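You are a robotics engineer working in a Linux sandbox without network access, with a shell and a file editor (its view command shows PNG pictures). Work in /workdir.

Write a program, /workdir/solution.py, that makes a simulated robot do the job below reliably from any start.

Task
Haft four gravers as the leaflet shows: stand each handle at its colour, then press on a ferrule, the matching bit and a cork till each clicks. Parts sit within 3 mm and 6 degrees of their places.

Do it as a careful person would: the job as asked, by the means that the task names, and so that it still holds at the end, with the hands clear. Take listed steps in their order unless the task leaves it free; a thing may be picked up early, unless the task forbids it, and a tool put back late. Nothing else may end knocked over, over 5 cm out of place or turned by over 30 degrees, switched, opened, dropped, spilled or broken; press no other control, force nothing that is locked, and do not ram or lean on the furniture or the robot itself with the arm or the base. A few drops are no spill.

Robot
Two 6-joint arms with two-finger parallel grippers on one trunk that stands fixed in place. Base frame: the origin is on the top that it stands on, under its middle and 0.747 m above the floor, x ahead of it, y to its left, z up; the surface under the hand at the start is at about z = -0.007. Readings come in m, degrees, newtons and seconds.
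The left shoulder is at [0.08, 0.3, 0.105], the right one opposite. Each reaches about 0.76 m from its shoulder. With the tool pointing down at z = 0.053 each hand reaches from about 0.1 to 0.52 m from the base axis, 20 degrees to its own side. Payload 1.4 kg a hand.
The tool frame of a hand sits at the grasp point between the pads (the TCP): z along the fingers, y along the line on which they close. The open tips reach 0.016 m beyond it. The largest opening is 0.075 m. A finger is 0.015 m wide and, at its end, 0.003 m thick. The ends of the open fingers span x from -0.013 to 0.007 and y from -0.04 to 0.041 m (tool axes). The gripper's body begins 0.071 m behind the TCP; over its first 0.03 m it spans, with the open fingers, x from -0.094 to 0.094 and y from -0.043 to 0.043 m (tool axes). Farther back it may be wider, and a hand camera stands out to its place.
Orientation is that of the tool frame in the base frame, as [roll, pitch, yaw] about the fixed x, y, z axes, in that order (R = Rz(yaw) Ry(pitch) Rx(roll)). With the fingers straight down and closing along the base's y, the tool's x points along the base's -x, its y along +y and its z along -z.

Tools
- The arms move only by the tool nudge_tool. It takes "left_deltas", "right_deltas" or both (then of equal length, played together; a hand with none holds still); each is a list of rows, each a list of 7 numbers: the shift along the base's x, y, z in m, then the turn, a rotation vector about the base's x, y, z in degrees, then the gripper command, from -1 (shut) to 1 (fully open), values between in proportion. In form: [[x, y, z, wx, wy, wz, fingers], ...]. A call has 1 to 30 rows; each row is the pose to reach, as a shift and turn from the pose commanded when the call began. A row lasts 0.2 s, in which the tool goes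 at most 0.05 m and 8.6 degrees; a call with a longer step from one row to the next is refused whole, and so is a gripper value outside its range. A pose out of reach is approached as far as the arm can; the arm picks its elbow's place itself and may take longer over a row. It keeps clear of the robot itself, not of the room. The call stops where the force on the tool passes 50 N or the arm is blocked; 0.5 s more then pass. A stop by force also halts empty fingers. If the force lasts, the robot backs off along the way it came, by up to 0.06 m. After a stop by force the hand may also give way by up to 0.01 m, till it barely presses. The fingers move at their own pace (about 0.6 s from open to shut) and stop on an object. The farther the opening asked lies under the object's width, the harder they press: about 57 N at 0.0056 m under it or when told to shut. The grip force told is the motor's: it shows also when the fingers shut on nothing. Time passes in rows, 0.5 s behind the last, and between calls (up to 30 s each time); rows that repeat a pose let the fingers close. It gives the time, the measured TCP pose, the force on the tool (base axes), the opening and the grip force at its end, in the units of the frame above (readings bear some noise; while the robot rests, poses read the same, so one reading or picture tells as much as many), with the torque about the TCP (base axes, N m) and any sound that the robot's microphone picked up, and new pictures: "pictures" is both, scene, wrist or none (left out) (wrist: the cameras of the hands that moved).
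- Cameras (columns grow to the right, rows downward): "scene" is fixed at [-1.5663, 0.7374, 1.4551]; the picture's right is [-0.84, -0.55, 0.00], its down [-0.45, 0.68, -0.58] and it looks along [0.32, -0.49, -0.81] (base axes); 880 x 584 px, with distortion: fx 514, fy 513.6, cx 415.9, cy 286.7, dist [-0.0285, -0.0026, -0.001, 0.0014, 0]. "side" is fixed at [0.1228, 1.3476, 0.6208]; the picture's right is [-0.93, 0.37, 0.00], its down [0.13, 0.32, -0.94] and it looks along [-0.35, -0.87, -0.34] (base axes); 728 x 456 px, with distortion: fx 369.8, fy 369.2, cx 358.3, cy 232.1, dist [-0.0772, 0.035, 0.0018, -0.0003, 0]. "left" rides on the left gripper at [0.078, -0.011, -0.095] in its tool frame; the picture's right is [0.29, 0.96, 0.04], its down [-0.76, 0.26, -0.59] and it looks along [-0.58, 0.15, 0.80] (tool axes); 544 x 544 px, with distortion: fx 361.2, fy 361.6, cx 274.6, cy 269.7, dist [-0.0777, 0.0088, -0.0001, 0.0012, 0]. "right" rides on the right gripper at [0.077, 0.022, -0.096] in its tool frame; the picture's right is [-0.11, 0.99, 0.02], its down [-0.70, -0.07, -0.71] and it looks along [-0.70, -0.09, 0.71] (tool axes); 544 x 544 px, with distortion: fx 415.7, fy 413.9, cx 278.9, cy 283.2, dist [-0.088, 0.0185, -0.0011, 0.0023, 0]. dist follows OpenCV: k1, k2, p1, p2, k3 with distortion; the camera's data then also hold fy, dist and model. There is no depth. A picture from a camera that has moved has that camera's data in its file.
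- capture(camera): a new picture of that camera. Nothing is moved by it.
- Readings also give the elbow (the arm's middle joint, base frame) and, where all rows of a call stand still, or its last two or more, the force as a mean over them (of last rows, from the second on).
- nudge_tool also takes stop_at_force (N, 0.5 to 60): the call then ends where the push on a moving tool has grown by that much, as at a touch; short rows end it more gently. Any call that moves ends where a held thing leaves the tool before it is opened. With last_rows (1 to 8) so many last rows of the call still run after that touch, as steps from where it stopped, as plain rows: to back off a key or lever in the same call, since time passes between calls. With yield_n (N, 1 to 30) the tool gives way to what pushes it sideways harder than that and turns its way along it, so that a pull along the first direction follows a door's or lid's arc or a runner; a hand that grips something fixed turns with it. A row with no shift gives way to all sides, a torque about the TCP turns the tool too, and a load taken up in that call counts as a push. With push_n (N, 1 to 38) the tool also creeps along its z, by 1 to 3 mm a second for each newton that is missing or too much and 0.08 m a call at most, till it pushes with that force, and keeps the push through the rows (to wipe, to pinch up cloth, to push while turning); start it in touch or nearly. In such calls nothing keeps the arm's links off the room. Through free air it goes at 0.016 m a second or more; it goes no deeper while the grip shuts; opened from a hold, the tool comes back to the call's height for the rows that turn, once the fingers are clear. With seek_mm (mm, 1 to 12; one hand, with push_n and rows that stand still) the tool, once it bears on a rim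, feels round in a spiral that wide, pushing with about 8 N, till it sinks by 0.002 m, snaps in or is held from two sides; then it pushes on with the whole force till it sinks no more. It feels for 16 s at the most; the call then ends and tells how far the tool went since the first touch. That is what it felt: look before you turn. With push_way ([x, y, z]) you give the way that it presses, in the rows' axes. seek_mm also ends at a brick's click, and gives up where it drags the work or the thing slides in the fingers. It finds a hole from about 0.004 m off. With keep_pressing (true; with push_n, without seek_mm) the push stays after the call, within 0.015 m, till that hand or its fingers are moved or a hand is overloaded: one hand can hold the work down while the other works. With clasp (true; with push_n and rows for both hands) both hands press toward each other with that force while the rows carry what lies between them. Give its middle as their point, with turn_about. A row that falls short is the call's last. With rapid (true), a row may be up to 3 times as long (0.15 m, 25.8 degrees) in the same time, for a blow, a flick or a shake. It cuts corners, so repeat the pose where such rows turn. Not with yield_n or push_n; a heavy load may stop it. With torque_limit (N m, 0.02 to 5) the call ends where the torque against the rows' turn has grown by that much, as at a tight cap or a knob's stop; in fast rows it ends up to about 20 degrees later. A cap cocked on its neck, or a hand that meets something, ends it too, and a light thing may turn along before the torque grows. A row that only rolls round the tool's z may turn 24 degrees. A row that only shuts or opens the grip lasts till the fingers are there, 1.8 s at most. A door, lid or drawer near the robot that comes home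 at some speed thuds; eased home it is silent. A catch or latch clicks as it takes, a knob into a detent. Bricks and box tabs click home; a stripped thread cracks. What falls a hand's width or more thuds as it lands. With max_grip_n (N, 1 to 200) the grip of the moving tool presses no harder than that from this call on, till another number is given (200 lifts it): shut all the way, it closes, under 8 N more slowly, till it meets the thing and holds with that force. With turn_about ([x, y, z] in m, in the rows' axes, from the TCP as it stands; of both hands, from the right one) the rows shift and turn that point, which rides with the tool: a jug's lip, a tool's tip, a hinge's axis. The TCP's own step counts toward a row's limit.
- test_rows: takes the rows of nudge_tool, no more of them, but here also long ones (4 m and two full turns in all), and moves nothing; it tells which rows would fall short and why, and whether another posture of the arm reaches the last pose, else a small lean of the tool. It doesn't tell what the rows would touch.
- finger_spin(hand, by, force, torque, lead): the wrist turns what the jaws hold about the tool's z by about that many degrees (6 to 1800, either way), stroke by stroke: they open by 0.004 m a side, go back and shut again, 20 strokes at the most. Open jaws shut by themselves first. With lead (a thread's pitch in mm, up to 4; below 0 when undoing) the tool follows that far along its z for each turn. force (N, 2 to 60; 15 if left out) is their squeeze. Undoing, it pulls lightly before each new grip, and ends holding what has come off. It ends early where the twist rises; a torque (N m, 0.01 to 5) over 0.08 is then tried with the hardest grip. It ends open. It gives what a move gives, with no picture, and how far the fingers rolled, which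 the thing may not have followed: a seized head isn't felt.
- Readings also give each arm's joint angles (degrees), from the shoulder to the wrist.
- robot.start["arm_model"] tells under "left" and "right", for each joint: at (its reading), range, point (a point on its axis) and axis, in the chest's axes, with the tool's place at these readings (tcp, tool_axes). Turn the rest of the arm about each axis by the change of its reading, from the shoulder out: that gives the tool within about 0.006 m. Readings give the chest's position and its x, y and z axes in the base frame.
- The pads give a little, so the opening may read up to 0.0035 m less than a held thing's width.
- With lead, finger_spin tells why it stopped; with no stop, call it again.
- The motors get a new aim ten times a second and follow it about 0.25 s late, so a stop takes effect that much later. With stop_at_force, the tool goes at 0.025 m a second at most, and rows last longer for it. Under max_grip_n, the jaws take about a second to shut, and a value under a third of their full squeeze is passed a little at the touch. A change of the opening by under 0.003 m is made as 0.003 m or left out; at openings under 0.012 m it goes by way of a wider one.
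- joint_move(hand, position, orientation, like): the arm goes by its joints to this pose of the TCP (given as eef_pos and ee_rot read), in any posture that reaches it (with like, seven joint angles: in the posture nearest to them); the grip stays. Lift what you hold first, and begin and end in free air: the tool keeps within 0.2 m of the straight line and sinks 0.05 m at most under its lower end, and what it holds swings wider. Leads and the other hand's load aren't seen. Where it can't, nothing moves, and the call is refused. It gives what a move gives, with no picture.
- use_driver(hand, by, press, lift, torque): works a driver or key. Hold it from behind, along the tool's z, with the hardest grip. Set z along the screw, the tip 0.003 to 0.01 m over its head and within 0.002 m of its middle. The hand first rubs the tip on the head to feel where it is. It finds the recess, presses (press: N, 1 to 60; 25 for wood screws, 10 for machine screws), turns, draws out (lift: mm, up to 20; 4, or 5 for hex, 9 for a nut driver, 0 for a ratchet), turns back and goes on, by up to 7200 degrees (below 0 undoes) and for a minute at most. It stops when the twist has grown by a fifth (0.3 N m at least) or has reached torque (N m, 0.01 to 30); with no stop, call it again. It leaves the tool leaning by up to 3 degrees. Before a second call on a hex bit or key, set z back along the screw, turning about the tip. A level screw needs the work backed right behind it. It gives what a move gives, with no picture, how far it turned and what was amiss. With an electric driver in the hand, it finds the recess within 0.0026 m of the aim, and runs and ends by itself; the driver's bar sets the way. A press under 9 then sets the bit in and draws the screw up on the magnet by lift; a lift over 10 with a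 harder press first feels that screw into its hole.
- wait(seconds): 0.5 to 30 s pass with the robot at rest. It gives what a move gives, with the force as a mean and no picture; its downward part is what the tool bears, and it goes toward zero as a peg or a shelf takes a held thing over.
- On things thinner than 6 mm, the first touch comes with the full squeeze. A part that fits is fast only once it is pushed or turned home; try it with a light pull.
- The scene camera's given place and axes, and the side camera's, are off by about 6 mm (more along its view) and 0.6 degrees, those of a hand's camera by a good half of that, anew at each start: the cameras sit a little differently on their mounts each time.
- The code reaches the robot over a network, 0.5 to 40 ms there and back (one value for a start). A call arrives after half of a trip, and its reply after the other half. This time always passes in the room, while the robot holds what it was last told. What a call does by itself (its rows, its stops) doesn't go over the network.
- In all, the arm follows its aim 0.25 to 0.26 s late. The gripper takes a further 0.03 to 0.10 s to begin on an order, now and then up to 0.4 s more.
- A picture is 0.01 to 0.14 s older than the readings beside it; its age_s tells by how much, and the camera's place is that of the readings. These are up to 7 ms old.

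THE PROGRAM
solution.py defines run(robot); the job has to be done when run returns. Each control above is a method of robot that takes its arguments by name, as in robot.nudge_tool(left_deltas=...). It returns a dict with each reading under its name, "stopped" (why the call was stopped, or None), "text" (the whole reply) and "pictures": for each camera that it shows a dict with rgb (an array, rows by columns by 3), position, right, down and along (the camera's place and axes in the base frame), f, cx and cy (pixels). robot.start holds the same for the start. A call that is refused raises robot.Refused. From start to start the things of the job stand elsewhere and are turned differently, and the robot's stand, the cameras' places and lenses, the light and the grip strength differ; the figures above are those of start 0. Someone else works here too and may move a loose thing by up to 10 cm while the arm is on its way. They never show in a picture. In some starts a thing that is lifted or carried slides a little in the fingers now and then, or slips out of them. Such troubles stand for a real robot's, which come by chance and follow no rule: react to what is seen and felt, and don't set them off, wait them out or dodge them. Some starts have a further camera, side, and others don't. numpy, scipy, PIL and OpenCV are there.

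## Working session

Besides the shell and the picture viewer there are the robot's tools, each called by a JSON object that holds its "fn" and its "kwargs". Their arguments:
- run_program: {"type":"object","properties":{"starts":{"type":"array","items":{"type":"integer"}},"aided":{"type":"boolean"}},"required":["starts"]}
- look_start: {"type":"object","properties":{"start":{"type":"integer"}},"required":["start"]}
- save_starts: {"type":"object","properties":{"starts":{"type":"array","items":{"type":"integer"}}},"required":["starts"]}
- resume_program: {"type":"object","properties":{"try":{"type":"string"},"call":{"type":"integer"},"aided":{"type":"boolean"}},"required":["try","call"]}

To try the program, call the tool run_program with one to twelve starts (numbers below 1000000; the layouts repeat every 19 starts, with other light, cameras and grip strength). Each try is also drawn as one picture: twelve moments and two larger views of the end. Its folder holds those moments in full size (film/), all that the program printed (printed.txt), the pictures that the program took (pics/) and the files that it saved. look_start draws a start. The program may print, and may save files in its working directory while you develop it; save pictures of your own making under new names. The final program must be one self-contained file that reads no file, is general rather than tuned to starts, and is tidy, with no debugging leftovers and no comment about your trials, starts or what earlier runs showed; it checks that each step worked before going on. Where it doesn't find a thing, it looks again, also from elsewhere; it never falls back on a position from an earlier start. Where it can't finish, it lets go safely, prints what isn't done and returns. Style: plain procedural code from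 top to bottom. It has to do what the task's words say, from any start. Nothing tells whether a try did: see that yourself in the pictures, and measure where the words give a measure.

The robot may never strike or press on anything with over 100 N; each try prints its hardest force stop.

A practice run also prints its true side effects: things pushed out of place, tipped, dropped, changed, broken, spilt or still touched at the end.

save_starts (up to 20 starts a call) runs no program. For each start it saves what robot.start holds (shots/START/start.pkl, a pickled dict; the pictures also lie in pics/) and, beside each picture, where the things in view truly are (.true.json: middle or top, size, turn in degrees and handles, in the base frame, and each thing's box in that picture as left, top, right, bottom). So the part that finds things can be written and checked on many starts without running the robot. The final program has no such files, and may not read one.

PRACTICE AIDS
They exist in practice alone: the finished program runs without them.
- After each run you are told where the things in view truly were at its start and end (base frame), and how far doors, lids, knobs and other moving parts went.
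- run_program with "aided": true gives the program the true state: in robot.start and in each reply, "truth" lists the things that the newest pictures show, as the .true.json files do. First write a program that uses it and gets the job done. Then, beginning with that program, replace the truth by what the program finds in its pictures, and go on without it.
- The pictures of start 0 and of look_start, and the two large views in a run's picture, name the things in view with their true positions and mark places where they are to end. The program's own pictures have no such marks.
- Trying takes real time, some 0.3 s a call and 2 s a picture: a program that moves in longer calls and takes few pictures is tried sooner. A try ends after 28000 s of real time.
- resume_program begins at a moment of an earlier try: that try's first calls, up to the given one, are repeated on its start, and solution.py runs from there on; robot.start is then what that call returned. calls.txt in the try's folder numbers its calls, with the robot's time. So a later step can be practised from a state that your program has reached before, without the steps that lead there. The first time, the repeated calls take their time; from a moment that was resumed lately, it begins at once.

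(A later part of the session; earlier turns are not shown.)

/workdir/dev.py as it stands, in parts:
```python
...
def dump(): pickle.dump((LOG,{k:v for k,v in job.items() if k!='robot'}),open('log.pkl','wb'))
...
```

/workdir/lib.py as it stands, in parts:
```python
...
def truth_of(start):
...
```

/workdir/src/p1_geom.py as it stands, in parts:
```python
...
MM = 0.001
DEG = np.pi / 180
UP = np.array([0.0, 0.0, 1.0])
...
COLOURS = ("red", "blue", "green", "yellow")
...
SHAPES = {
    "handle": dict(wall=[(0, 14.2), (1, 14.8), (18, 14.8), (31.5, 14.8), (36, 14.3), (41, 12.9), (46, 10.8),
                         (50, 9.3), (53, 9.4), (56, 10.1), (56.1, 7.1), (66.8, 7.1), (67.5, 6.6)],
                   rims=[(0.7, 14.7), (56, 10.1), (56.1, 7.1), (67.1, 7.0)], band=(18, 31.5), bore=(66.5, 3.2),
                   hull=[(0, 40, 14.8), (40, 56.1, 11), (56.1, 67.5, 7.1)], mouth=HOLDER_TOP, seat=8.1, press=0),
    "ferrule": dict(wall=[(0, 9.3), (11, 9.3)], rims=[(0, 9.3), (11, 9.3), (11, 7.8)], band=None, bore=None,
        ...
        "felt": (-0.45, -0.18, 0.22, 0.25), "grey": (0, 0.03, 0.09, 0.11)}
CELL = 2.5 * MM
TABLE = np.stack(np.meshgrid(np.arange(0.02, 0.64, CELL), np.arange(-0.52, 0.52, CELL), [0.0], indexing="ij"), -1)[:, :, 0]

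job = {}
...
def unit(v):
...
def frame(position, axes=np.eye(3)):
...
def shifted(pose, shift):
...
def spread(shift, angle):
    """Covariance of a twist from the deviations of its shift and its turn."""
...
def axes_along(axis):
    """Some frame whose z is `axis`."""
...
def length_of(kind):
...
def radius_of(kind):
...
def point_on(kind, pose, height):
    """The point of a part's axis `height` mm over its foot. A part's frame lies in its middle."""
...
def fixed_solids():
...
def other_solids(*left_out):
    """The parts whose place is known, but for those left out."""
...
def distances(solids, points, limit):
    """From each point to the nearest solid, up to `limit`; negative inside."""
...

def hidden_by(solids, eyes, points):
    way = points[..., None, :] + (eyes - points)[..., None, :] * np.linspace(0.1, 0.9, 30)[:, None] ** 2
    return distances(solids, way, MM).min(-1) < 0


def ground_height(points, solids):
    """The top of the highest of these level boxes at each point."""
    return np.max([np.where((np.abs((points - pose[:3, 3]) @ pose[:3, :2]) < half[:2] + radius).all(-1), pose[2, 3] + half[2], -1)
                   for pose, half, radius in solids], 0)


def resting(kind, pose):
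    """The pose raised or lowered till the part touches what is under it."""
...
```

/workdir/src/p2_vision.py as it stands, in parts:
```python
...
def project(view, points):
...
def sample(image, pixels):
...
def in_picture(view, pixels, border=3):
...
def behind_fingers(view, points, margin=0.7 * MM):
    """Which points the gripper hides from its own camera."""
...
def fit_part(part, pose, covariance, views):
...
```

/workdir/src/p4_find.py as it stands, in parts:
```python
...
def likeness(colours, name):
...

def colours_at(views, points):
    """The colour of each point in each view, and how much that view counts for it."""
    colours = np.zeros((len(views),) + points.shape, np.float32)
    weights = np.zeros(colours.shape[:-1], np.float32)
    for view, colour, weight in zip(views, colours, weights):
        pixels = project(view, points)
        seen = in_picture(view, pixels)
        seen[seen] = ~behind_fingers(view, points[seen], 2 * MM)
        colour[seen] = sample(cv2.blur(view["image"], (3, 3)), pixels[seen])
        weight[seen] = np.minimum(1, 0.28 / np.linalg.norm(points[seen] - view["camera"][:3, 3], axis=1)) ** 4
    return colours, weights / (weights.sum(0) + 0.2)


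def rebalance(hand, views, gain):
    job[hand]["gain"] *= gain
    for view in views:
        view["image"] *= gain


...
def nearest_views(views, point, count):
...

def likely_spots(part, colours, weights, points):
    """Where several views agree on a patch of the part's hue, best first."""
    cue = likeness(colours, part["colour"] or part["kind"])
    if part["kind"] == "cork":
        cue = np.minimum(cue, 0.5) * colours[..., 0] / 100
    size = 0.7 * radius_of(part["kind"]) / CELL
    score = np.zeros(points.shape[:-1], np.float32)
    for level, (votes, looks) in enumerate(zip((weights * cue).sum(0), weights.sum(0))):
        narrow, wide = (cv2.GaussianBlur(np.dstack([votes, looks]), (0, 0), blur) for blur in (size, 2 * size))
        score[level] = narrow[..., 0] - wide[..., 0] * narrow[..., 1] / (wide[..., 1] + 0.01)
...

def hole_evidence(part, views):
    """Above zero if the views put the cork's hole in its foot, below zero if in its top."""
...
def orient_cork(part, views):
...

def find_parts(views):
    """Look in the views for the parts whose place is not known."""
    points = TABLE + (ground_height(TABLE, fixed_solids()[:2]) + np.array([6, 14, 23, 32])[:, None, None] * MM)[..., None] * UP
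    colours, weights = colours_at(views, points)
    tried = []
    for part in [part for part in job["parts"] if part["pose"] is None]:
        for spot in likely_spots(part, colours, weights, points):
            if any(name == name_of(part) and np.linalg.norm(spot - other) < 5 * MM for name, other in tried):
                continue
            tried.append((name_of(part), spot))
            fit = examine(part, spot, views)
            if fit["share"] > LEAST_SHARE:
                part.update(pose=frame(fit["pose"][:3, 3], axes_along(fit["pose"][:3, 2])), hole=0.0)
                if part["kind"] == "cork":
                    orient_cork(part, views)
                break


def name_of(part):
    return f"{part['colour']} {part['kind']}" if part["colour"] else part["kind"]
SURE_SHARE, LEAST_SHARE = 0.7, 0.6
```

View /workdir/v/s0.png

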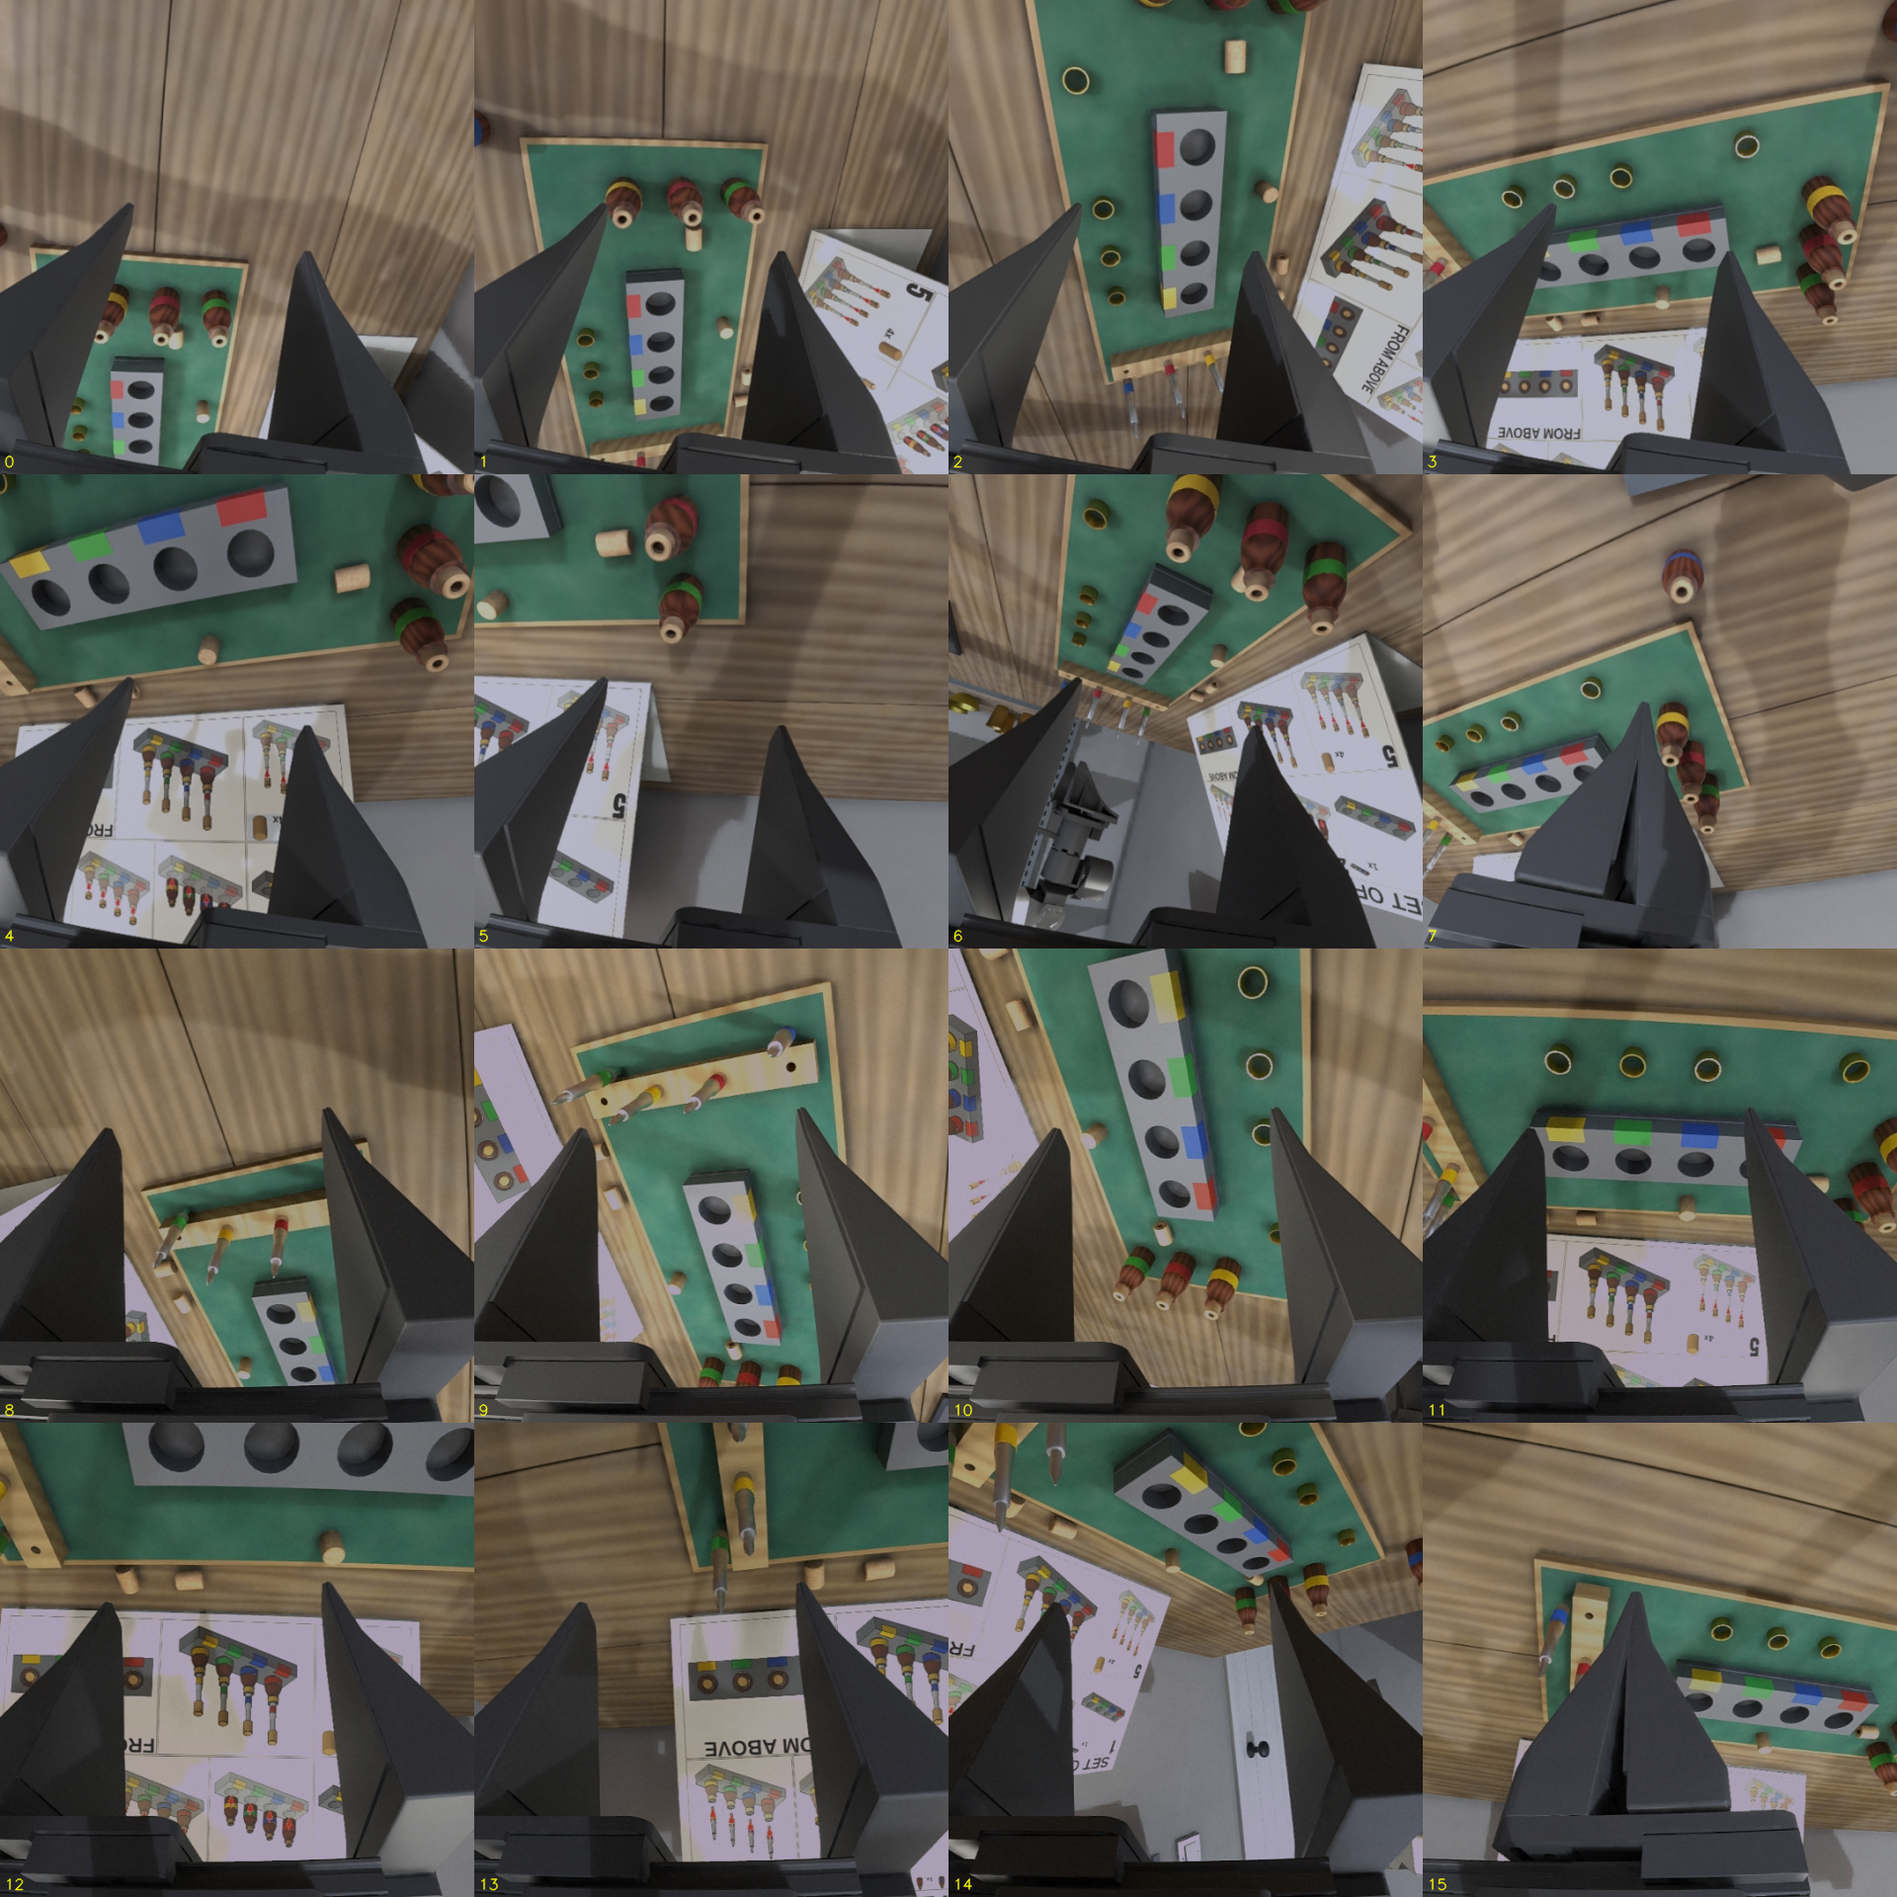

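```bash
cd /workdir && python - <<'E'
s=open('src/p1_geom.py').read()
old=s[s.index("def hidden_by"):s.index("def ground_height")]
new='''def hidden_by(solids, eyes, points, margin=0.0, farthest=0.99):
    """Which lines of sight meet a solid before the `farthest` share of the way to their point."""
    rays = (points - eyes).reshape(-1, 3)
    starts, ways = np.broadcast_to(eyes, (points - eyes).shape).reshape(-1, 3), unit(rays)
    hidden = np.zeros(len(rays), bool)
    for pose, half, radius in solids:
        size, apart = half + [radius, radius, 0] + margin, starts - pose[:3, 3]
        near = np.flatnonzero(np.einsum("ij,ij->i", apart, apart) - np.einsum("ij,ij->i", apart, ways) ** 2 < size @ size)
        if len(near):
            start, ray = apart[near] @ pose[:3, :3], rays[near] @ pose[:3, :3] + 1e-12
            enter = ((-np.sign(ray) * size - start) / ray).max(1, initial=0)
            leave = ((np.sign(ray) * size - start) / ray).min(1, initial=farthest)
            closest = np.clip(-(start * ray)[:, :2].sum(1) / (ray[:, :2] ** 2).sum(1), enter, leave)
            beyond = np.maximum(np.abs(start + closest[:, None] * ray) - half, 0)
            hidden[near] |= (enter < leave) & (np.hypot(beyond[:, 0], beyond[:, 1]) < radius + margin)
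    return hidden.reshape((points - eyes).shape[:-1])


'''
s=s.replace(old,new)
s=s.replace("CELL = 2.5 * MM\n","LEAST_SHARE = 0.62\nCELL = 2.5 * MM\n")
open('src/p1_geom.py','w').write(s)

s=open('src/p4_find.py').read()
old=s[s.index("def colours_at"):s.index("def rebalance")]
new='''def colours_at(views, points, solids=()):
    """The colour of each point in each view, and how much that view counts for it: not at all where it shows a solid."""
    colours = np.zeros((len(views),) + points.shape, np.float32)
    weights = np.zeros(colours.shape[:-1], np.float32)
    for view, colour, weight in zip(views, colours, weights):
        pixels, eye = project(view, points), view["camera"][:3, 3]
        seen = in_picture(view, pixels)
        seen[seen] = ~behind_fingers(view, points[seen], 2.5 * MM)
        seen[seen] = ~hidden_by(solids, eye, points[seen], 2.5 * MM, 3)
        colour[seen] = sample(cv2.blur(view["image"], (3, 3)), pixels[seen])
        weight[seen] = np.minimum(1, 0.28 / np.linalg.norm(points[seen] - eye, axis=1)) ** 4
    return colours, weights / (weights.sum(0) + 0.2)


'''
s=s.replace(old,new)
old=s[s.index("def likely_spots"):s.index("def hole_evidence")]
new='''def hue_patches(part, views, points, solids):
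    colours, weights = colours_at(views, points, solids)
    votes = np.dstack([(weights * likeness(colours, part["colour"] or part["kind"])).sum(0), weights.sum(0)])
    narrow, wide = (cv2.GaussianBlur(votes, (0, 0), share * radius_of(part["kind"]) / CELL) for share in (0.7, 1.4))
    return narrow[..., 0] - wide[..., 0] * narrow[..., 1] / (wide[..., 1] + 0.01)


def corner_patches(views, points, solids):
    """Where edges run in more than one direction in every view, as the table's grain does not."""
    tensors = []
    for view in views:
        logs = np.log(cv2.GaussianBlur(view["image"], (0, 0), 1.0) + 20)
        x, y = (cv2.Sobel(logs, -1, order, 1 - order) for order in (1, 0))
        tensor = np.dstack([(x * x).sum(2), (x * y).sum(2), (y * y).sum(2)])
        energy = tensor[..., :1] + tensor[..., 2:]
        tensors.append(dict(view, image=tensor * energy / (energy + 0.2) ** 2))
    total, count = 0, 0.1
    for tensor, weight in zip(*colours_at(tensors, points, solids)):
        xx, xy, yy, share = np.moveaxis(cv2.GaussianBlur(np.dstack([tensor, weight > 0]), (0, 0), 7 * MM / CELL), 2, 0)
        weaker = np.maximum(xx + yy - np.hypot(xx - yy, 2 * xy), 0) / (share + 0.2)
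        total, count = total + weight * share * np.sqrt(weaker), count + weight * share
    return (total / count) ** 2


def likely_spots(part, views, height):
    """Where the part may be, best first, going by what shows that high over the ground."""
    solids = fixed_solids()[2:] + other_solids()
    points = TABLE + (ground_height(TABLE, fixed_solids()[:2]) + height)[..., None] * UP
    score = corner_patches(views, points, solids) if part["kind"] == "cork" else hue_patches(part, views, points, solids)
    job["score"] = score.copy()
    spots = []
    while len(spots) < (4 if part["colour"] else 12) and score.max() > 0.01:
        spots.append(points.reshape(-1, 3)[score.argmax()])
        score[np.linalg.norm((points - spots[-1])[..., :2], axis=-1) < 12 * MM] = 0
    return spots


def ways_to_lie(kind):
    """How high a part's colour is and where its axis may point, from the most to the least usual case."""
    band = SHAPES[kind]["band"]
    level = np.arange(0, 360, 18) * DEG if band else np.arange(0, 180, 30) * DEG
    level = np.c_[np.cos(level), np.sin(level), 0 * level]
    return [(np.mean(band) * job["mm"] if band else length_of(kind) / 2, [UP]), (radius_of(kind), level),
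            (radius_of(kind) + 4 * MM, np.vstack([level + 0.35 * UP, level - 0.35 * UP]))]


def examine(part, spot, axes, views):
    """The best fit of the part with its colour at this spot and along one of these axes."""
    kind, band = part["kind"], SHAPES[part["kind"]]["band"]
    best = dict(share=0)
    for axis in axes:
        pose = frame(spot, axes_along(axis))
        if band:
            pose = shifted(pose, spot - point_on(kind, pose, np.mean(band)))
        covariance = spread([3 * MM, 3 * MM, 1.2 * MM], 1.5 * DEG if axis[2] > 0.9 else np.array([4, 4, 8]) * DEG)
        fit = fit_part(part, resting(kind, pose), covariance, views)
        if fit["share"] > max(0.3, 0.8 * best["share"]):
            fit = fit_part(part, fit["pose"], covariance / 2, views)
        if fit["found"] > 60 and fit["share"] > best["share"]:
            best = fit
    return best


'''
s=s.replace(old,new)
old=s[s.index("def find_parts"):]
new='''def find_parts(views):
    """Look in the views for the parts whose place is not known."""
    for kind, colour in [(kind, colour) for kind in ("handle", "bit") for colour in COLOURS] + [("ferrule", None), ("cork", None)]:
        missing = [part for part in job["parts"] if part["pose"] is None and (part["kind"], part["colour"]) == (kind, colour)]
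        for height, axes in ways_to_lie(kind):
            for spot in likely_spots(missing[0], views, height) if missing else []:
                if not missing or distances(other_solids(), spot, 3 * MM) < 2 * MM:
                    continue
                fit = examine(missing[0], spot, axes, nearest_views(views, spot, 4))
                if fit["share"] > LEAST_SHARE and distances(other_solids(), fit["pose"][:3, 3], 3 * MM) > 2 * MM:
                    part = missing.pop(0)
                    part.update(pose=frame(fit["pose"][:3, 3], axes_along(fit["pose"][:3, 2])), hole=0.0)
                    if kind == "cork":
                        orient_cork(part, views)


def name_of(part):
    return f"{part['colour']} {part['kind']}" if part["colour"] else part["kind"]
'''
s=s.replace(old,new)
open('src/p4_find.py','w').write(s)
E
cat > t8.py <<'E'
import lib
from lib import *
_ex=lib.examine
def ex(part,spot,axes,views):
    t=time.process_time(); f=_ex(part,spot,axes,views)
    sc=job['score'][round((spot[0]-.02)/CELL),round((spot[1]+.52)/CELL)]
    print('  ',name_of(part),len(axes),(spot*1000).round(),'sc %.3f'%sc,'%.2f'%f['share'],f.get('found'),f['pose'][:3,2].round(2) if 'pose' in f else '','%.1fs'%(time.process_time()-t)) if f['share']<.75 or part['kind']=='cork' else 0
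    return f
lib.examine=ex
for st in map(int,sys.argv[1:]):
    J,V=pickle.load(open(f'cal{st}.pkl','rb')); job.clear(); job.update(J)
    job['parts']=[dict(kind=k,colour=c if SHAPES[k]['band'] else None,pose=None) for k in SHAPES for c in COLOURS]
    t=time.process_time(); find_parts(V); print(st,'%.1fs'%(time.process_time()-t),'missing',[name_of(p) for p in job['parts'] if p['pose'] is None])
    print([(p['pose'][:3,3].round(3).tolist(),p['pose'][:3,2].round(1).tolist(),round(float(p['hole']),1)) for p in job['parts'] if p['kind']=='cork' and p['pose'] is not None])
    print([(t['centre'],t['tilt'],t['yaw']) for t in truth_of(st) if 'cork' in t['name']])
    cv2.imwrite(f'v/sc{st}.png',cv2.resize(np.sqrt(job['score'])[::-1,::-1]*500,None,fx=2,fy=2))
    pickle.dump((dict(job),V),open(f'found{st}.pkl','wb'))
E
export OMP_NUM_THREADS=1 OPENBLAS_NUM_THREADS=1; (python t8.py 0 1 4 > o1.txt 2>&1 &  python t8.py 10 13 > o2.txt 2>&1; wait); cat o1.txt o2.txt
```

```text
[ WARN:0@51.949] global loadsave.cpp:1063 imwrite_ Unsupported depth image for selected encoder is fallbacked to CV_8U.
   blue handle 1 [ 297. -230.   29.] sc 0.081 0.19 123 [-0.01  0.02  1.  ] 0.1s
   blue handle 1 [310.  15.  29.] sc 0.056 0.12 120 [-0.02  0.    1.  ] 0.1s
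   blue handle 1 [ 297. -218.   29.] sc 0.042 0.22 150 [0.01 0.   1.  ] 0.1s
   blue handle 1 [ 297. -243.   29.] sc 0.035 0.27 164 [-0.01 -0.01  1.  ] 0.0s
   blue handle 20 [312.  25.  19.] sc 0.098 0.18 154 [ 0.18 -0.98 -0.02] 1.3s
   blue handle 20 [315.  37.  19.] sc 0.066 0.18 164 [-0.21  0.97  0.09] 1.4s
   blue handle 20 [ 305. -230.   19.] sc 0.065 0.28 182 [0.97 0.22 0.07] 1.1s
   blue handle 20 [312.  12.  19.] sc 0.060 0.21 178 [ 0.19 -0.98  0.01] 1.2s
   blue handle 40 [312.  22.  23.] sc 0.086 0.17 142 [ 0.95  0.08 -0.31] 2.6s
   blue handle 40 [ 302. -230.   23.] sc 0.074 0.27 184 [0.91 0.22 0.34] 1.9s
   blue handle 40 [312.  10.  23.] sc 0.057 0.17 140 [ 0.28 -0.89 -0.36] 2.5s
   blue handle 40 [312.  35.  23.] sc 0.053 0.19 158 [0.91 0.14 0.38] 2.5s
   green handle 1 [382. 200.  29.] sc 0.097 0.27 278 [-0.02  0.02  1.  ] 0.1s
   green handle 1 [385. 187.  29.] sc 0.072 0.16 152 [-0.    0.02  1.  ] 0.1s
   green handle 1 [ 442. -208.   29.] sc 0.072 0.23 199 [ 0.01 -0.01  1.  ] 0.1s
   green handle 1 [390. 210.  29.] sc 0.059 0.19 189 [0.01 0.02 1.  ] 0.1s
   green handle 20 [390. 197.  19.] sc 0.124 0.21 136 [-0.99 -0.1  -0.05] 1.2s
   green handle 20 [397. 207.  19.] sc 0.077 0.24 219 [-0.06  1.   -0.02] 1.2s
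   green handle 20 [ 450. -205.   19.] sc 0.067 0.22 175 [-0.16  0.99  0.02] 1.1s
   green handle 20 [402. 195.  19.] sc 0.061 0.27 224 [ 0.85 -0.52 -0.02] 1.2s
   green handle 40 [387. 197.  23.] sc 0.120 0.24 154 [-0.94 -0.06 -0.32] 2.4s
   green handle 40 [395. 207.  23.] sc 0.075 0.25 206 [ 0.24 -0.94 -0.25] 2.4s
   green handle 40 [ 447. -205.   23.] sc 0.065 0.25 217 [-0.4   0.83  0.4 ] 2.3s
   green handle 40 [395. 187.  23.] sc 0.061 0.26 190 [ 0.82 -0.44 -0.36] 2.2s
   green bit 1 [ 437. -205.   36.] sc 0.255 0.74 512 [0.01 0.   1.  ] 0.1s
   cork 1 [165. 215.   4.] sc 0.347 0.53 72 [ 0.01 -0.02  1.  ] 0.0s
   cork 1 [152. 217.   4.] sc 0.275 0.00 None  0.0s
   cork 1 [177. 212.   4.] sc 0.248 0.24 70 [0.01 0.01 1.  ] 0.0s
   cork 1 [502. 162.   4.] sc 0.239 0.23 65 [0. 0. 1.] 0.0s
   cork 1 [427.  32.  16.] sc 0.238 0.94 290 [-0.03  0.01  1.  ] 0.1s
   cork 1 [ 487. -128.    4.] sc 0.233 0.32 73 [ 0.01 -0.01  1.  ] 0.1s
   cork 1 [405. 202.  16.] sc 0.227 0.37 115 [0.01 0.01 1.  ] 0.1s
   cork 1 [ 475. -225.   16.] sc 0.223 0.00 None  0.0s
   cork 1 [202. 212.  16.] sc 0.212 0.24 67 [-0.    0.01  1.  ] 0.0s
   cork 1 [407. 190.  16.] sc 0.207 0.34 91 [-0.    0.01  1.  ] 0.1s
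   cork 1 [485. -83.   4.] sc 0.203 0.24 76 [-0.   -0.01  1.  ] 0.0s
   cork 1 [395. 187.  16.] sc 0.202 0.37 101 [-0.   -0.02  1.  ] 0.1s
   cork 6 [165. 215.   1.] sc 0.340 0.50 93 [ 0.5   0.87 -0.01] 0.2s
   cork 6 [152. 217.   1.] sc 0.268 0.00 None  0.1s
   cork 6 [177. 215.   1.] sc 0.246 0.36 107 [-0.04  1.   -0.03] 0.3s
   cork 6 [ 490. -130.    1.] sc 0.239 0.61 195 [0.97 0.25 0.02] 0.3s
   cork 6 [407. 200.  13.] sc 0.231 0.43 151 [ 0.52  0.85 -0.01] 0.2s
   cork 6 [ 477. -225.   13.] sc 0.228 0.34 93 [-0.12  0.99 -0.  ] 0.2s
   cork 6 [507. 162.   1.] sc 0.221 0.42 125 [ 1.   -0.03  0.03] 0.3s
   cork 6 [ 482. -120.    1.] sc 0.210 0.49 140 [-0.12  0.99 -0.04] 0.3s
   cork 6 [202. 212.  13.] sc 0.208 0.27 90 [0.62 0.79 0.  ] 0.2s
   cork 6 [ 387. -248.    1.] sc 0.200 0.35 105 [-0.16  0.99  0.02] 0.3s
   cork 6 [410. 245.  13.] sc 0.199 0.25 72 [-0.89  0.46  0.01] 0.2s
   cork 6 [407. 187.  13.] sc 0.199 0.35 101 [-0.95  0.33 -0.03] 0.3s
   cork 12 [165. 215.   5.] sc 0.347 0.43 66 [-0.07  0.93  0.36] 0.4s
   cork 12 [152. 217.   5.] sc 0.276 0.00 None  0.3s
   cork 12 [177. 212.   5.] sc 0.247 0.39 124 [ 0.06  0.96 -0.28] 0.5s
   cork 12 [502. 162.   5.] sc 0.238 0.37 84 [-0.46  0.82  0.33] 0.6s
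   cork 12 [ 485. -128.    5.] sc 0.228 0.54 135 [-0.38  0.87  0.31] 0.6s
   cork 12 [405. 202.  17.] sc 0.227 0.38 117 [-0.77  0.5   0.39] 0.7s
   cork 12 [ 475. -225.   17.] sc 0.221 0.38 81 [-0.41  0.84  0.36] 0.5s
   cork 12 [202. 212.  17.] sc 0.211 0.40 125 [0.94 0.13 0.33] 0.5s
   cork 12 [407. 190.  17.] sc 0.206 0.33 88 [-0.35  0.87  0.34] 0.5s
   cork 12 [395. 187.  17.] sc 0.203 0.40 140 [ 0.82  0.46 -0.34] 0.6s
   cork 12 [485. -83.   5.] sc 0.202 0.50 156 [-0.66  0.62  0.43] 0.6s
   cork 12 [ 387. -248.    5.] sc 0.195 0.39 107 [-0.16  0.91  0.37] 0.5s
0 50.7s missing ['blue handle', 'green handle', 'cork', 'cork', 'cork']
[([0.421, 0.033, 0.016], [-0.0, 0.0, 1.0], 4.1)]
[([0.362, 0.144, 0.012], 90, -168.0), ([0.422, 0.032, 0.016], 0, -81.0), ([0.485, -0.072, 0.001], 90, -76.0), ([0.492, -0.125, 0.001], 90, -166.0)]
   red handle 1 [262.  37.  30.] sc 0.088 0.14 138 [ 0.02 -0.    1.  ] 0.1s
   red bit 1 [262.  52.  38.] sc 0.162 0.18 105 [-0. -0.  1.] 0.0s
   red bit 1 [265.  40.  38.] sc 0.088 0.20 114 [-0.01 -0.01  1.  ] 0.0s
   red bit 1 [255.  17.  38.] sc 0.050 0.16 120 [-0.02 -0.    1.  ] 0.1s
   red bit 1 [250.  30.  38.] sc 0.022 0.14 105 [0.01 0.02 1.  ] 0.1s
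   red bit 20 [270.  50.  12.] sc 0.173 0.22 183 [ 0.18 -0.98  0.02] 1.2s
   red bit 20 [272.  62.  12.] sc 0.111 0.24 168 [0.95 0.31 0.06] 1.1s
   red bit 20 [267.  15.  12.] sc 0.085 0.31 222 [-0.34  0.94  0.08] 1.2s
   red bit 20 [270.  37.  12.] sc 0.081 0.25 199 [ 0.2  -0.98  0.01] 1.2s
   red bit 40 [270.  42.  16.] sc 0.154 0.20 137 [-0.65  0.69  0.33] 2.4s
   red bit 40 [267.  55.  16.] sc 0.126 0.20 135 [-0.64  0.65  0.4 ] 2.3s
   red bit 40 [267.  17.  16.] sc 0.070 0.20 154 [ 0.25 -0.93 -0.26] 2.4s
   red bit 40 [265.  30.  16.] sc 0.035 0.23 172 [-0.18  0.94 -0.3 ] 2.3s
   yellow bit 1 [ 380. -233.   38.] sc 0.170 0.75 582 [0. 0. 1.] 0.1s
   cork 1 [430. -43.   6.] sc 0.286 0.27 84 [-0.    0.01  1.  ] 0.0s
   cork 1 [ 462. -238.    6.] sc 0.245 0.28 75 [-0.    0.01  1.  ] 0.0s
   cork 1 [ 480. -250.    6.] sc 0.243 0.37 103 [-0.01 -0.01  1.  ] 0.1s
   cork 1 [ 445. -208.   18.] sc 0.219 0.28 67 [ 0.01 -0.01  1.  ] 0.0s
   cork 1 [420. 165.   6.] sc 0.211 0.00 None  0.0s
   cork 1 [272. 107.  18.] sc 0.209 0.25 73 [-0.   -0.01  1.  ] 0.0s
   cork 1 [347. 220.  18.] sc 0.206 0.22 62 [0. 0. 1.] 0.0s
   cork 1 [392. 135.   6.] sc 0.204 0.32 95 [-0.   -0.01  1.  ] 0.1s
   cork 1 [427. -30.   6.] sc 0.202 0.24 75 [-0.    0.01  1.  ] 0.0s
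   cork 1 [ 347. -100.   18.] sc 0.197 0.00 None  0.0s
   cork 1 [430. -55.   6.] sc 0.187 0.27 83 [-0.01  0.    1.  ] 0.0s
   cork 1 [310.  45.  18.] sc 0.184 0.00 None  0.0s
   cork 6 [432. -40.   3.] sc 0.282 0.42 144 [-0.23  0.97 -0.03] 0.3s
   cork 6 [ 482. -250.    3.] sc 0.251 0.69 189 [-0.89  0.46  0.  ] 0.3s
   cork 6 [ 462. -235.   14.] sc 0.240 0.29 93 [-0.06  1.   -0.  ] 0.2s
   cork 6 [435. -53.   3.] sc 0.216 0.40 140 [-0.22  0.98 -0.04] 0.3s
   cork 6 [422. 162.   3.] sc 0.210 0.53 84 [-0.18  0.98 -0.03] 0.3s
   cork 6 [272. 105.  14.] sc 0.205 0.78 260 [1.   0.06 0.05] 0.3s
   cork 6 [ 447. -208.   14.] sc 0.204 0.29 105 [0.04 1.   0.02] 0.2s
   cork 6 [ 375. -268.    3.] sc 0.202 0.35 117 [-0.25  0.97 -0.04] 0.3s
   cork 6 [347. 220.  14.] sc 0.199 0.28 80 [-0.61  0.79 -0.  ] 0.2s
   cork 6 [350. -95.  14.] sc 0.189 0.00 None  0.2s
   cork 6 [395. 132.   3.] sc 0.188 0.75 251 [-0.25  0.97 -0.01] 0.3s
   cork 6 [312.  42.  14.] sc 0.176 0.00 None  0.2s
   cork 12 [430. -43.   7.] sc 0.284 0.38 142 [ 0.02  0.94 -0.34] 0.8s
   cork 12 [ 462. -238.    7.] sc 0.244 0.36 100 [-0.82  0.42  0.38] 0.6s
   cork 12 [ 445. -208.   18.] sc 0.210 0.37 75 [ 0.95 -0.12 -0.3 ] 0.6s
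   cork 12 [420. 162.   7.] sc 0.209 0.42 116 [0.92 0.17 0.36] 0.4s
   cork 12 [347. 220.  18.] sc 0.205 0.40 121 [-0.24  0.94 -0.26] 0.5s
   cork 12 [427. -30.   7.] sc 0.199 0.38 142 [-0.01  0.95 -0.31] 0.5s
   cork 12 [422. -53.  18.] sc 0.192 0.37 144 [ 0.72  0.6  -0.35] 0.6s
   cork 12 [ 452. -230.   18.] sc 0.187 0.30 84 [-0.44  0.83  0.33] 0.5s
   cork 12 [310.  45.  18.] sc 0.181 0.00 None  0.5s
   cork 12 [ 347. -103.   18.] sc 0.179 0.22 63 [-0.39  0.85  0.34] 0.5s
   cork 12 [ 372. -265.    7.] sc 0.179 0.27 86 [-0.44  0.85  0.29] 0.5s
   cork 12 [ 265. -285.   18.] sc 0.178 0.32 85 [-0.21  0.92  0.33] 0.5s
1 35.2s missing ['red bit', 'cork']
[([0.488, -0.252, 0.003], [-0.9, 0.5, 0.0], 0.4), ([0.283, 0.107, 0.014], [-1.0, -0.1, -0.0], 0.1), ([0.399, 0.125, 0.003], [0.3, -1.0, 0.0], 2.2)]
[([0.406, 0.115, 0.005], 88, 12.0), ([0.29, 0.1, 0.016], 88, 96.0), ([0.486, -0.264, 0.005], 90, -28.0), ([0.443, -0.052, 0.005], 90, 175.0)]
   green handle 1 [435. 330.  18.] sc 0.173 0.24 254 [-0.01 -0.    1.  ] 0.1s
   green handle 1 [425. 337.  18.] sc 0.115 0.21 216 [-0. -0.  1.] 0.1s
   green handle 1 [445. 322.  18.] sc 0.088 0.17 155 [ 0. -0.  1.] 0.1s
   green handle 1 [422. 325.  18.] sc 0.069 0.26 266 [-0.01  0.01  1.  ] 0.1s
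   yellow handle 1 [302. 242.  29.] sc 0.100 0.29 144 [-0.    0.01  1.  ] 0.0s
   yellow handle 1 [255. -13.  29.] sc 0.086 0.14 139 [-0.03  0.01  1.  ] 0.1s
   green bit 1 [265.  20.  36.] sc 0.030 0.17 105 [ 0.01 -0.01  1.  ] 0.1s
   green bit 1 [265.  52.  36.] sc 0.026 0.20 135 [-0.02  0.02  1.  ] 0.1s
   cork 1 [ 392. -123.    5.] sc 0.236 0.44 136 [ 0.01 -0.    1.  ] 0.1s
   cork 1 [387.  65.  17.] sc 0.230 0.83 260 [-0.02  0.01  1.  ] 0.1s
   cork 1 [500. 120.   5.] sc 0.229 0.00 None  0.0s
   cork 1 [ 150. -148.   17.] sc 0.224 0.00 None  0.0s
   cork 1 [295. -33.  17.] sc 0.222 0.00 None  0.0s
   cork 1 [395. 117.  17.] sc 0.221 0.84 247 [-0.03  0.01  1.  ] 0.1s
   cork 1 [245. 300.  17.] sc 0.207 0.00 None  0.0s
   cork 1 [ 305. -230.    5.] sc 0.204 0.38 119 [ 0.02 -0.03  1.  ] 0.1s
   cork 1 [440. 257.  17.] sc 0.192 0.21 65 [-0.    0.01  1.  ] 0.0s
   cork 1 [385.  52.  17.] sc 0.185 0.88 252 [-0.02 -0.01  1.  ] 0.1s
   cork 1 [ 412. -125.    5.] sc 0.182 0.40 126 [-0.    0.02  1.  ] 0.1s
   cork 6 [ 395. -123.    2.] sc 0.237 0.79 247 [-0.98  0.18  0.01] 0.3s
   cork 6 [502. 117.   2.] sc 0.224 0.32 90 [ 1.   -0.05  0.01] 0.2s
   cork 6 [297. -30.  13.] sc 0.222 0.21 65 [-0.87  0.49  0.01] 0.2s
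   cork 6 [442. 257.  13.] sc 0.213 0.25 88 [0.13 0.99 0.04] 0.2s
   cork 6 [ 152. -145.   13.] sc 0.208 0.00 None  0.1s
   cork 6 [360. 290.   2.] sc 0.205 0.35 107 [0.21 0.97 0.09] 0.2s
   cork 6 [245. 302.  13.] sc 0.200 0.00 None  0.1s
   cork 6 [ 305. -228.    2.] sc 0.198 0.62 246 [ 0.88  0.48 -0.  ] 0.3s
4 13.8s missing []
[([0.383, 0.064, 0.016], [-0.0, 0.0, 1.0], 4.2), ([0.394, 0.114, 0.016], [-0.0, 0.0, 1.0], 4.6), ([0.402, -0.124, 0.003], [1.0, -0.2, -0.0], 0.0), ([0.315, -0.225, 0.002], [-0.9, -0.5, 0.0], 0.3)]
[([0.382, 0.121, 0.016], 0, -101.0), ([0.371, 0.07, 0.016], 0, -101.0), ([0.309, -0.22, 0.002], 90, 30.0), ([0.395, -0.118, 0.002], 90, 171.0)]
[ WARN:0@35.709] global loadsave.cpp:1063 imwrite_ Unsupported depth image for selected encoder is fallbacked to CV_8U.
   red handle 1 [277.  37.  32.] sc 0.127 0.13 124 [-0.02 -0.    1.  ] 0.1s
   red bit 1 [267.  27.  39.] sc 0.172 0.19 137 [-0.04  0.01  1.  ] 0.1s
   red bit 1 [280.  50.  39.] sc 0.148 0.15 87 [-0.    0.01  1.  ] 0.0s
   red bit 1 [267.  40.  39.] sc 0.077 0.20 141 [-0.04 -0.01  1.  ] 0.1s
   red bit 1 [265.  15.  39.] sc 0.059 0.22 164 [-0.02  0.01  1.  ] 0.1s
   red bit 20 [287.  50.  13.] sc 0.245 0.25 212 [ 0.01 -0.99 -0.1 ] 1.2s
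   red bit 20 [285.  37.  13.] sc 0.212 0.27 224 [-0.14 -0.99  0.08] 1.2s
   red bit 20 [300.  30.  13.] sc 0.138 0.20 164 [-0.08 -0.99  0.08] 1.2s
   red bit 20 [290.  62.  13.] sc 0.041 0.23 190 [-0.09 -0.99 -0.09] 1.2s
   red bit 40 [282.  47.  17.] sc 0.248 0.24 182 [-0.29 -0.9   0.32] 2.4s
   red bit 40 [282.  35.  17.] sc 0.185 0.25 185 [-0.35 -0.86  0.38] 2.4s
   red bit 40 [297.  35.  17.] sc 0.126 0.19 140 [-0.01 -0.92 -0.39] 2.4s
   red bit 40 [285.  60.  17.] sc 0.040 0.18 148 [ 0.4   0.88 -0.27] 2.4s
   blue bit 1 [267. -15.  39.] sc 0.088 0.18 139 [-0.03  0.02  1.  ] 0.1s
   green bit 1 [265. -58.  39.] sc 0.108 0.20 141 [-0.03  0.01  1.  ] 0.1s
   cork 1 [ 400. -250.   19.] sc 0.250 0.28 61 [0.   0.01 1.  ] 0.0s
   cork 1 [ 270. -270.   19.] sc 0.247 0.00 None  0.0s
   cork 1 [412. 192.  19.] sc 0.242 0.21 67 [0.   0.01 1.  ] 0.0s
   cork 1 [ 440. -143.    7.] sc 0.232 0.82 257 [0. 0. 1.] 0.1s
   cork 1 [482. 170.   7.] sc 0.227 0.00 None  0.0s
   cork 1 [310.  92.  19.] sc 0.224 0.35 102 [ 0.01 -0.01  1.  ] 0.1s
   cork 1 [ 397. -223.   19.] sc 0.209 0.00 None  0.0s
   cork 1 [ 320. -130.   19.] sc 0.207 0.00 None  0.0s
   cork 1 [317. 205.   7.] sc 0.199 0.27 69 [0.01 0.01 1.  ] 0.0s
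   cork 1 [ 282. -273.   19.] sc 0.197 0.38 77 [ 0.02 -0.    1.  ] 0.1s
   cork 1 [512. 177.   7.] sc 0.187 0.00 None  0.1s
   cork 1 [312.  17.  19.] sc 0.180 0.00 None  0.0s
   cork 6 [ 400. -250.   15.] sc 0.267 0.25 68 [ 0.57  0.82 -0.01] 0.2s
   cork 6 [ 272. -270.   15.] sc 0.240 0.38 87 [0.59 0.81 0.01] 0.2s
   cork 6 [ 397. -225.   15.] sc 0.237 0.36 108 [-0.09  0.99  0.07] 0.3s
   cork 6 [310.  92.  15.] sc 0.234 0.68 227 [ 1.   -0.1  -0.01] 0.3s
   cork 6 [485. 167.   4.] sc 0.226 0.22 67 [0.92 0.38 0.01] 0.3s
   cork 6 [415. 192.  15.] sc 0.224 0.25 78 [ 0.04  1.   -0.01] 0.2s
   cork 6 [320. 202.   4.] sc 0.218 0.00 None  0.2s
   cork 6 [ 285. -275.   15.] sc 0.201 0.70 156 [0.56 0.83 0.  ] 0.3s
   cork 6 [ 325. -130.   15.] sc 0.188 0.25 63 [0.02 1.   0.01] 0.2s
   cork 6 [515. 177.   4.] sc 0.182 0.00 None  0.3s
   cork 6 [ 305. -290.    4.] sc 0.181 0.32 68 [ 0.04  1.   -0.  ] 0.2s
   cork 6 [ 397. -280.   15.] sc 0.176 0.20 67 [ 0.83  0.56 -0.  ] 0.2s
   cork 12 [ 397. -250.   19.] sc 0.247 0.32 78 [-0.06  0.94  0.34] 0.5s
   cork 12 [412. 192.  19.] sc 0.239 0.29 101 [ 0.06  0.96 -0.28] 0.4s
   cork 12 [480. 170.   8.] sc 0.220 0.25 84 [0.85 0.42 0.33] 0.4s
   cork 12 [312.  20.  19.] sc 0.204 0.23 80 [ 0.93 -0.02  0.38] 0.4s
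   cork 12 [ 395. -223.   19.] sc 0.199 0.29 93 [0.92 0.03 0.39] 0.4s
   cork 12 [317. 205.   8.] sc 0.195 0.37 116 [ 0.02  0.96 -0.27] 0.5s
   cork 12 [ 320. -130.   19.] sc 0.186 0.27 73 [-0.35  0.86  0.37] 0.4s
   cork 12 [205. 200.  19.] sc 0.183 0.36 95 [ 0.93 -0.05 -0.37] 0.5s
   cork 12 [512. 177.   8.] sc 0.182 0.00 None  0.6s
   cork 12 [ 410. -253.    8.] sc 0.169 0.44 103 [-0.15  0.92  0.37] 0.5s
   cork 12 [ 497. -245.    8.] sc 0.165 0.51 81 [-0.23  0.94  0.25] 0.5s
   cork 12 [ 400. -238.   19.] sc 0.163 0.31 69 [-0.46  0.83  0.33] 0.5s
10 34.8s missing ['red bit', 'cork']
[([0.433, -0.145, 0.007], [-0.0, -0.0, -1.0], 6.6), ([0.319, 0.092, 0.016], [-1.0, 0.1, 0.0], 0.9), ([0.285, -0.266, 0.016], [0.6, 0.8, 0.0], 0.0)]
[([0.274, -0.268, 0.017], 90, -19.0), ([0.309, 0.09, 0.017], 90, 100.0), ([0.421, -0.148, 0.008], 180, -16.0), ([0.395, -0.245, 0.017], 90, 95.0)]
   yellow handle 1 [ 252. -185.   33.] sc 0.119 0.15 92 [-0.   -0.02  1.  ] 0.1s
   green bit 1 [ 250. -128.   40.] sc 0.044 0.16 116 [-0.01 -0.    1.  ] 0.1s
   green bit 20 [ 265. -153.   15.] sc 0.184 0.31 220 [ 0.09  0.99 -0.05] 1.2s
   green bit 20 [ 267. -165.   15.] sc 0.066 0.30 209 [-0.24 -0.97  0.02] 1.2s
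   green bit 20 [ 265. -140.   15.] sc 0.010 0.29 176 [-0.14 -0.99  0.05] 1.2s
   green bit 40 [ 262. -150.   19.] sc 0.196 0.22 145 [-0.13  0.95  0.3 ] 2.1s
   green bit 40 [ 262. -138.   19.] sc 0.044 0.23 138 [-0.4  -0.84  0.37] 2.3s
   green bit 40 [ 265. -163.   19.] sc 0.039 0.28 197 [-0.1  -0.9  -0.44] 2.4s
   yellow bit 1 [ 255. -193.   40.] sc 0.179 0.19 103 [0.02 0.   1.  ] 0.1s
   yellow bit 1 [ 242. -175.   40.] sc 0.098 0.18 109 [-0.    0.01  1.  ] 0.1s
   yellow bit 1 [ 242. -163.   40.] sc 0.064 0.15 88 [-0.01 -0.01  1.  ] 0.1s
   yellow bit 1 [ 257. -180.   40.] sc 0.057 0.18 86 [0.   0.01 1.  ] 0.0s
   yellow bit 20 [ 257. -193.   15.] sc 0.164 0.33 223 [0.1  0.99 0.01] 1.2s
   yellow bit 20 [ 255. -180.   15.] sc 0.122 0.37 249 [0.1  0.99 0.02] 1.3s
   yellow bit 20 [ 257. -205.   15.] sc 0.111 0.26 159 [ 0.07  1.   -0.01] 1.1s
   yellow bit 20 [220. -68.  15.] sc 0.067 0.22 181 [ 0.26  0.96 -0.02] 1.2s
   yellow bit 40 [ 255. -188.   19.] sc 0.183 0.34 217 [-0.18  0.88  0.44] 2.4s
   yellow bit 40 [ 255. -200.   19.] sc 0.088 0.26 166 [-0.1   0.94  0.32] 2.3s
   yellow bit 40 [ 255. -175.   19.] sc 0.083 0.31 196 [ 0.25  0.93 -0.25] 2.3s
   yellow bit 40 [ 207. -178.   19.] sc 0.077 0.24 170 [ 0.34  0.89 -0.3 ] 2.2s
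   cork 1 [322.  20.  20.] sc 0.256 0.34 96 [-0.01  0.01  1.  ] 0.1s
   cork 1 [ 380. -248.    9.] sc 0.255 0.46 142 [-0. -0.  1.] 0.1s
   cork 1 [ 420. -233.    9.] sc 0.252 0.37 116 [-0.01  0.01  1.  ] 0.1s
   cork 1 [ 265. -353.    9.] sc 0.228 0.00 None  0.0s
   cork 1 [497.  70.   9.] sc 0.226 0.23 68 [-0.  0.  1.] 0.0s
   cork 1 [365.  20.  20.] sc 0.225 0.29 92 [-0.    0.01  1.  ] 0.0s
   cork 1 [332.  37.  20.] sc 0.219 0.39 106 [0.01 0.02 1.  ] 0.1s
   cork 1 [ 382. -235.    9.] sc 0.215 0.42 130 [-0.  0.  1.] 0.1s
   cork 1 [420. 102.  20.] sc 0.210 0.00 None  0.0s
   cork 1 [377.  40.  20.] sc 0.205 0.29 74 [0.   0.01 1.  ] 0.0s
   cork 1 [ 152. -318.   20.] sc 0.186 0.00 None  0.0s
   cork 1 [ 460. -358.    9.] sc 0.182 0.00 None  0.0s
   cork 6 [322.  20.  17.] sc 0.250 0.74 252 [0.43 0.9  0.02] 0.3s
   cork 6 [ 422. -233.    6.] sc 0.248 0.77 301 [ 0.92  0.4  -0.01] 0.3s
   cork 6 [ 382. -250.    6.] sc 0.244 0.41 156 [0.14 0.99 0.02] 0.4s
   cork 6 [500.  67.   6.] sc 0.244 0.49 76 [0.08 1.   0.02] 0.2s
   cork 6 [ 385. -238.    6.] sc 0.219 0.47 175 [0.14 0.99 0.03] 0.4s
   cork 6 [367.  22.  17.] sc 0.214 0.77 271 [ 0.23  0.97 -0.03] 0.3s
   cork 6 [422. 102.  17.] sc 0.209 0.00 None  0.2s
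   cork 6 [ 150. -320.   17.] sc 0.192 0.34 73 [0.06 1.   0.01] 0.3s
   cork 6 [332. 122.   6.] sc 0.192 0.34 125 [ 0.99 -0.15 -0.  ] 0.2s
   cork 6 [ 262. -350.    6.] sc 0.190 0.33 62 [0.15 0.99 0.01] 0.2s
   cork 6 [ 460. -355.    6.] sc 0.185 0.00 None  0.2s
   cork 12 [ 380. -248.   10.] sc 0.255 0.43 168 [ 0.93  0.13 -0.35] 0.7s
   cork 12 [ 265. -353.   10.] sc 0.230 0.00 None  0.3s
   cork 12 [495.  70.  10.] sc 0.229 0.42 106 [-0.11  0.95  0.29] 0.4s
   cork 12 [ 382. -235.   10.] sc 0.214 0.41 162 [ 0.93  0.09 -0.37] 0.7s
   cork 12 [420. 102.  21.] sc 0.208 0.23 62 [-0.    0.95 -0.32] 0.4s
   cork 12 [ 152. -320.   21.] sc 0.184 0.42 76 [0.38 0.86 0.34] 0.4s
   cork 12 [ 460. -358.   10.] sc 0.180 0.00 None  0.4s
   cork 12 [ 400. -243.   10.] sc 0.160 0.45 161 [0.92 0.02 0.38] 0.5s
   cork 12 [ 387. -258.   10.] sc 0.156 0.35 125 [-0.83  0.44 -0.33] 0.6s
   cork 12 [332. -23.  21.] sc 0.146 0.28 97 [ 0.26  0.91 -0.33] 0.5s
   cork 12 [220. 135.  10.] sc 0.140 0.30 87 [ 0.03  0.94 -0.34] 0.4s
   cork 12 [ 170. -295.   21.] sc 0.135 0.35 98 [ 0.15  0.94 -0.3 ] 0.5s
13 47.0s missing ['green bit', 'yellow bit', 'cork']
[([0.328, 0.027, 0.017], [0.4, 0.9, 0.0], 0.9), ([0.428, -0.228, 0.006], [0.9, 0.4, -0.0], 0.0), ([0.37, 0.03, 0.017], [-0.2, -1.0, 0.0], 2.3)]
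[([0.323, 0.031, 0.018], 88, 160.0), ([0.365, 0.035, 0.018], 90, 169.0), ([0.39, -0.238, 0.012], 55, -29.0), ([0.429, -0.222, 0.008], 90, -155.0)]
```

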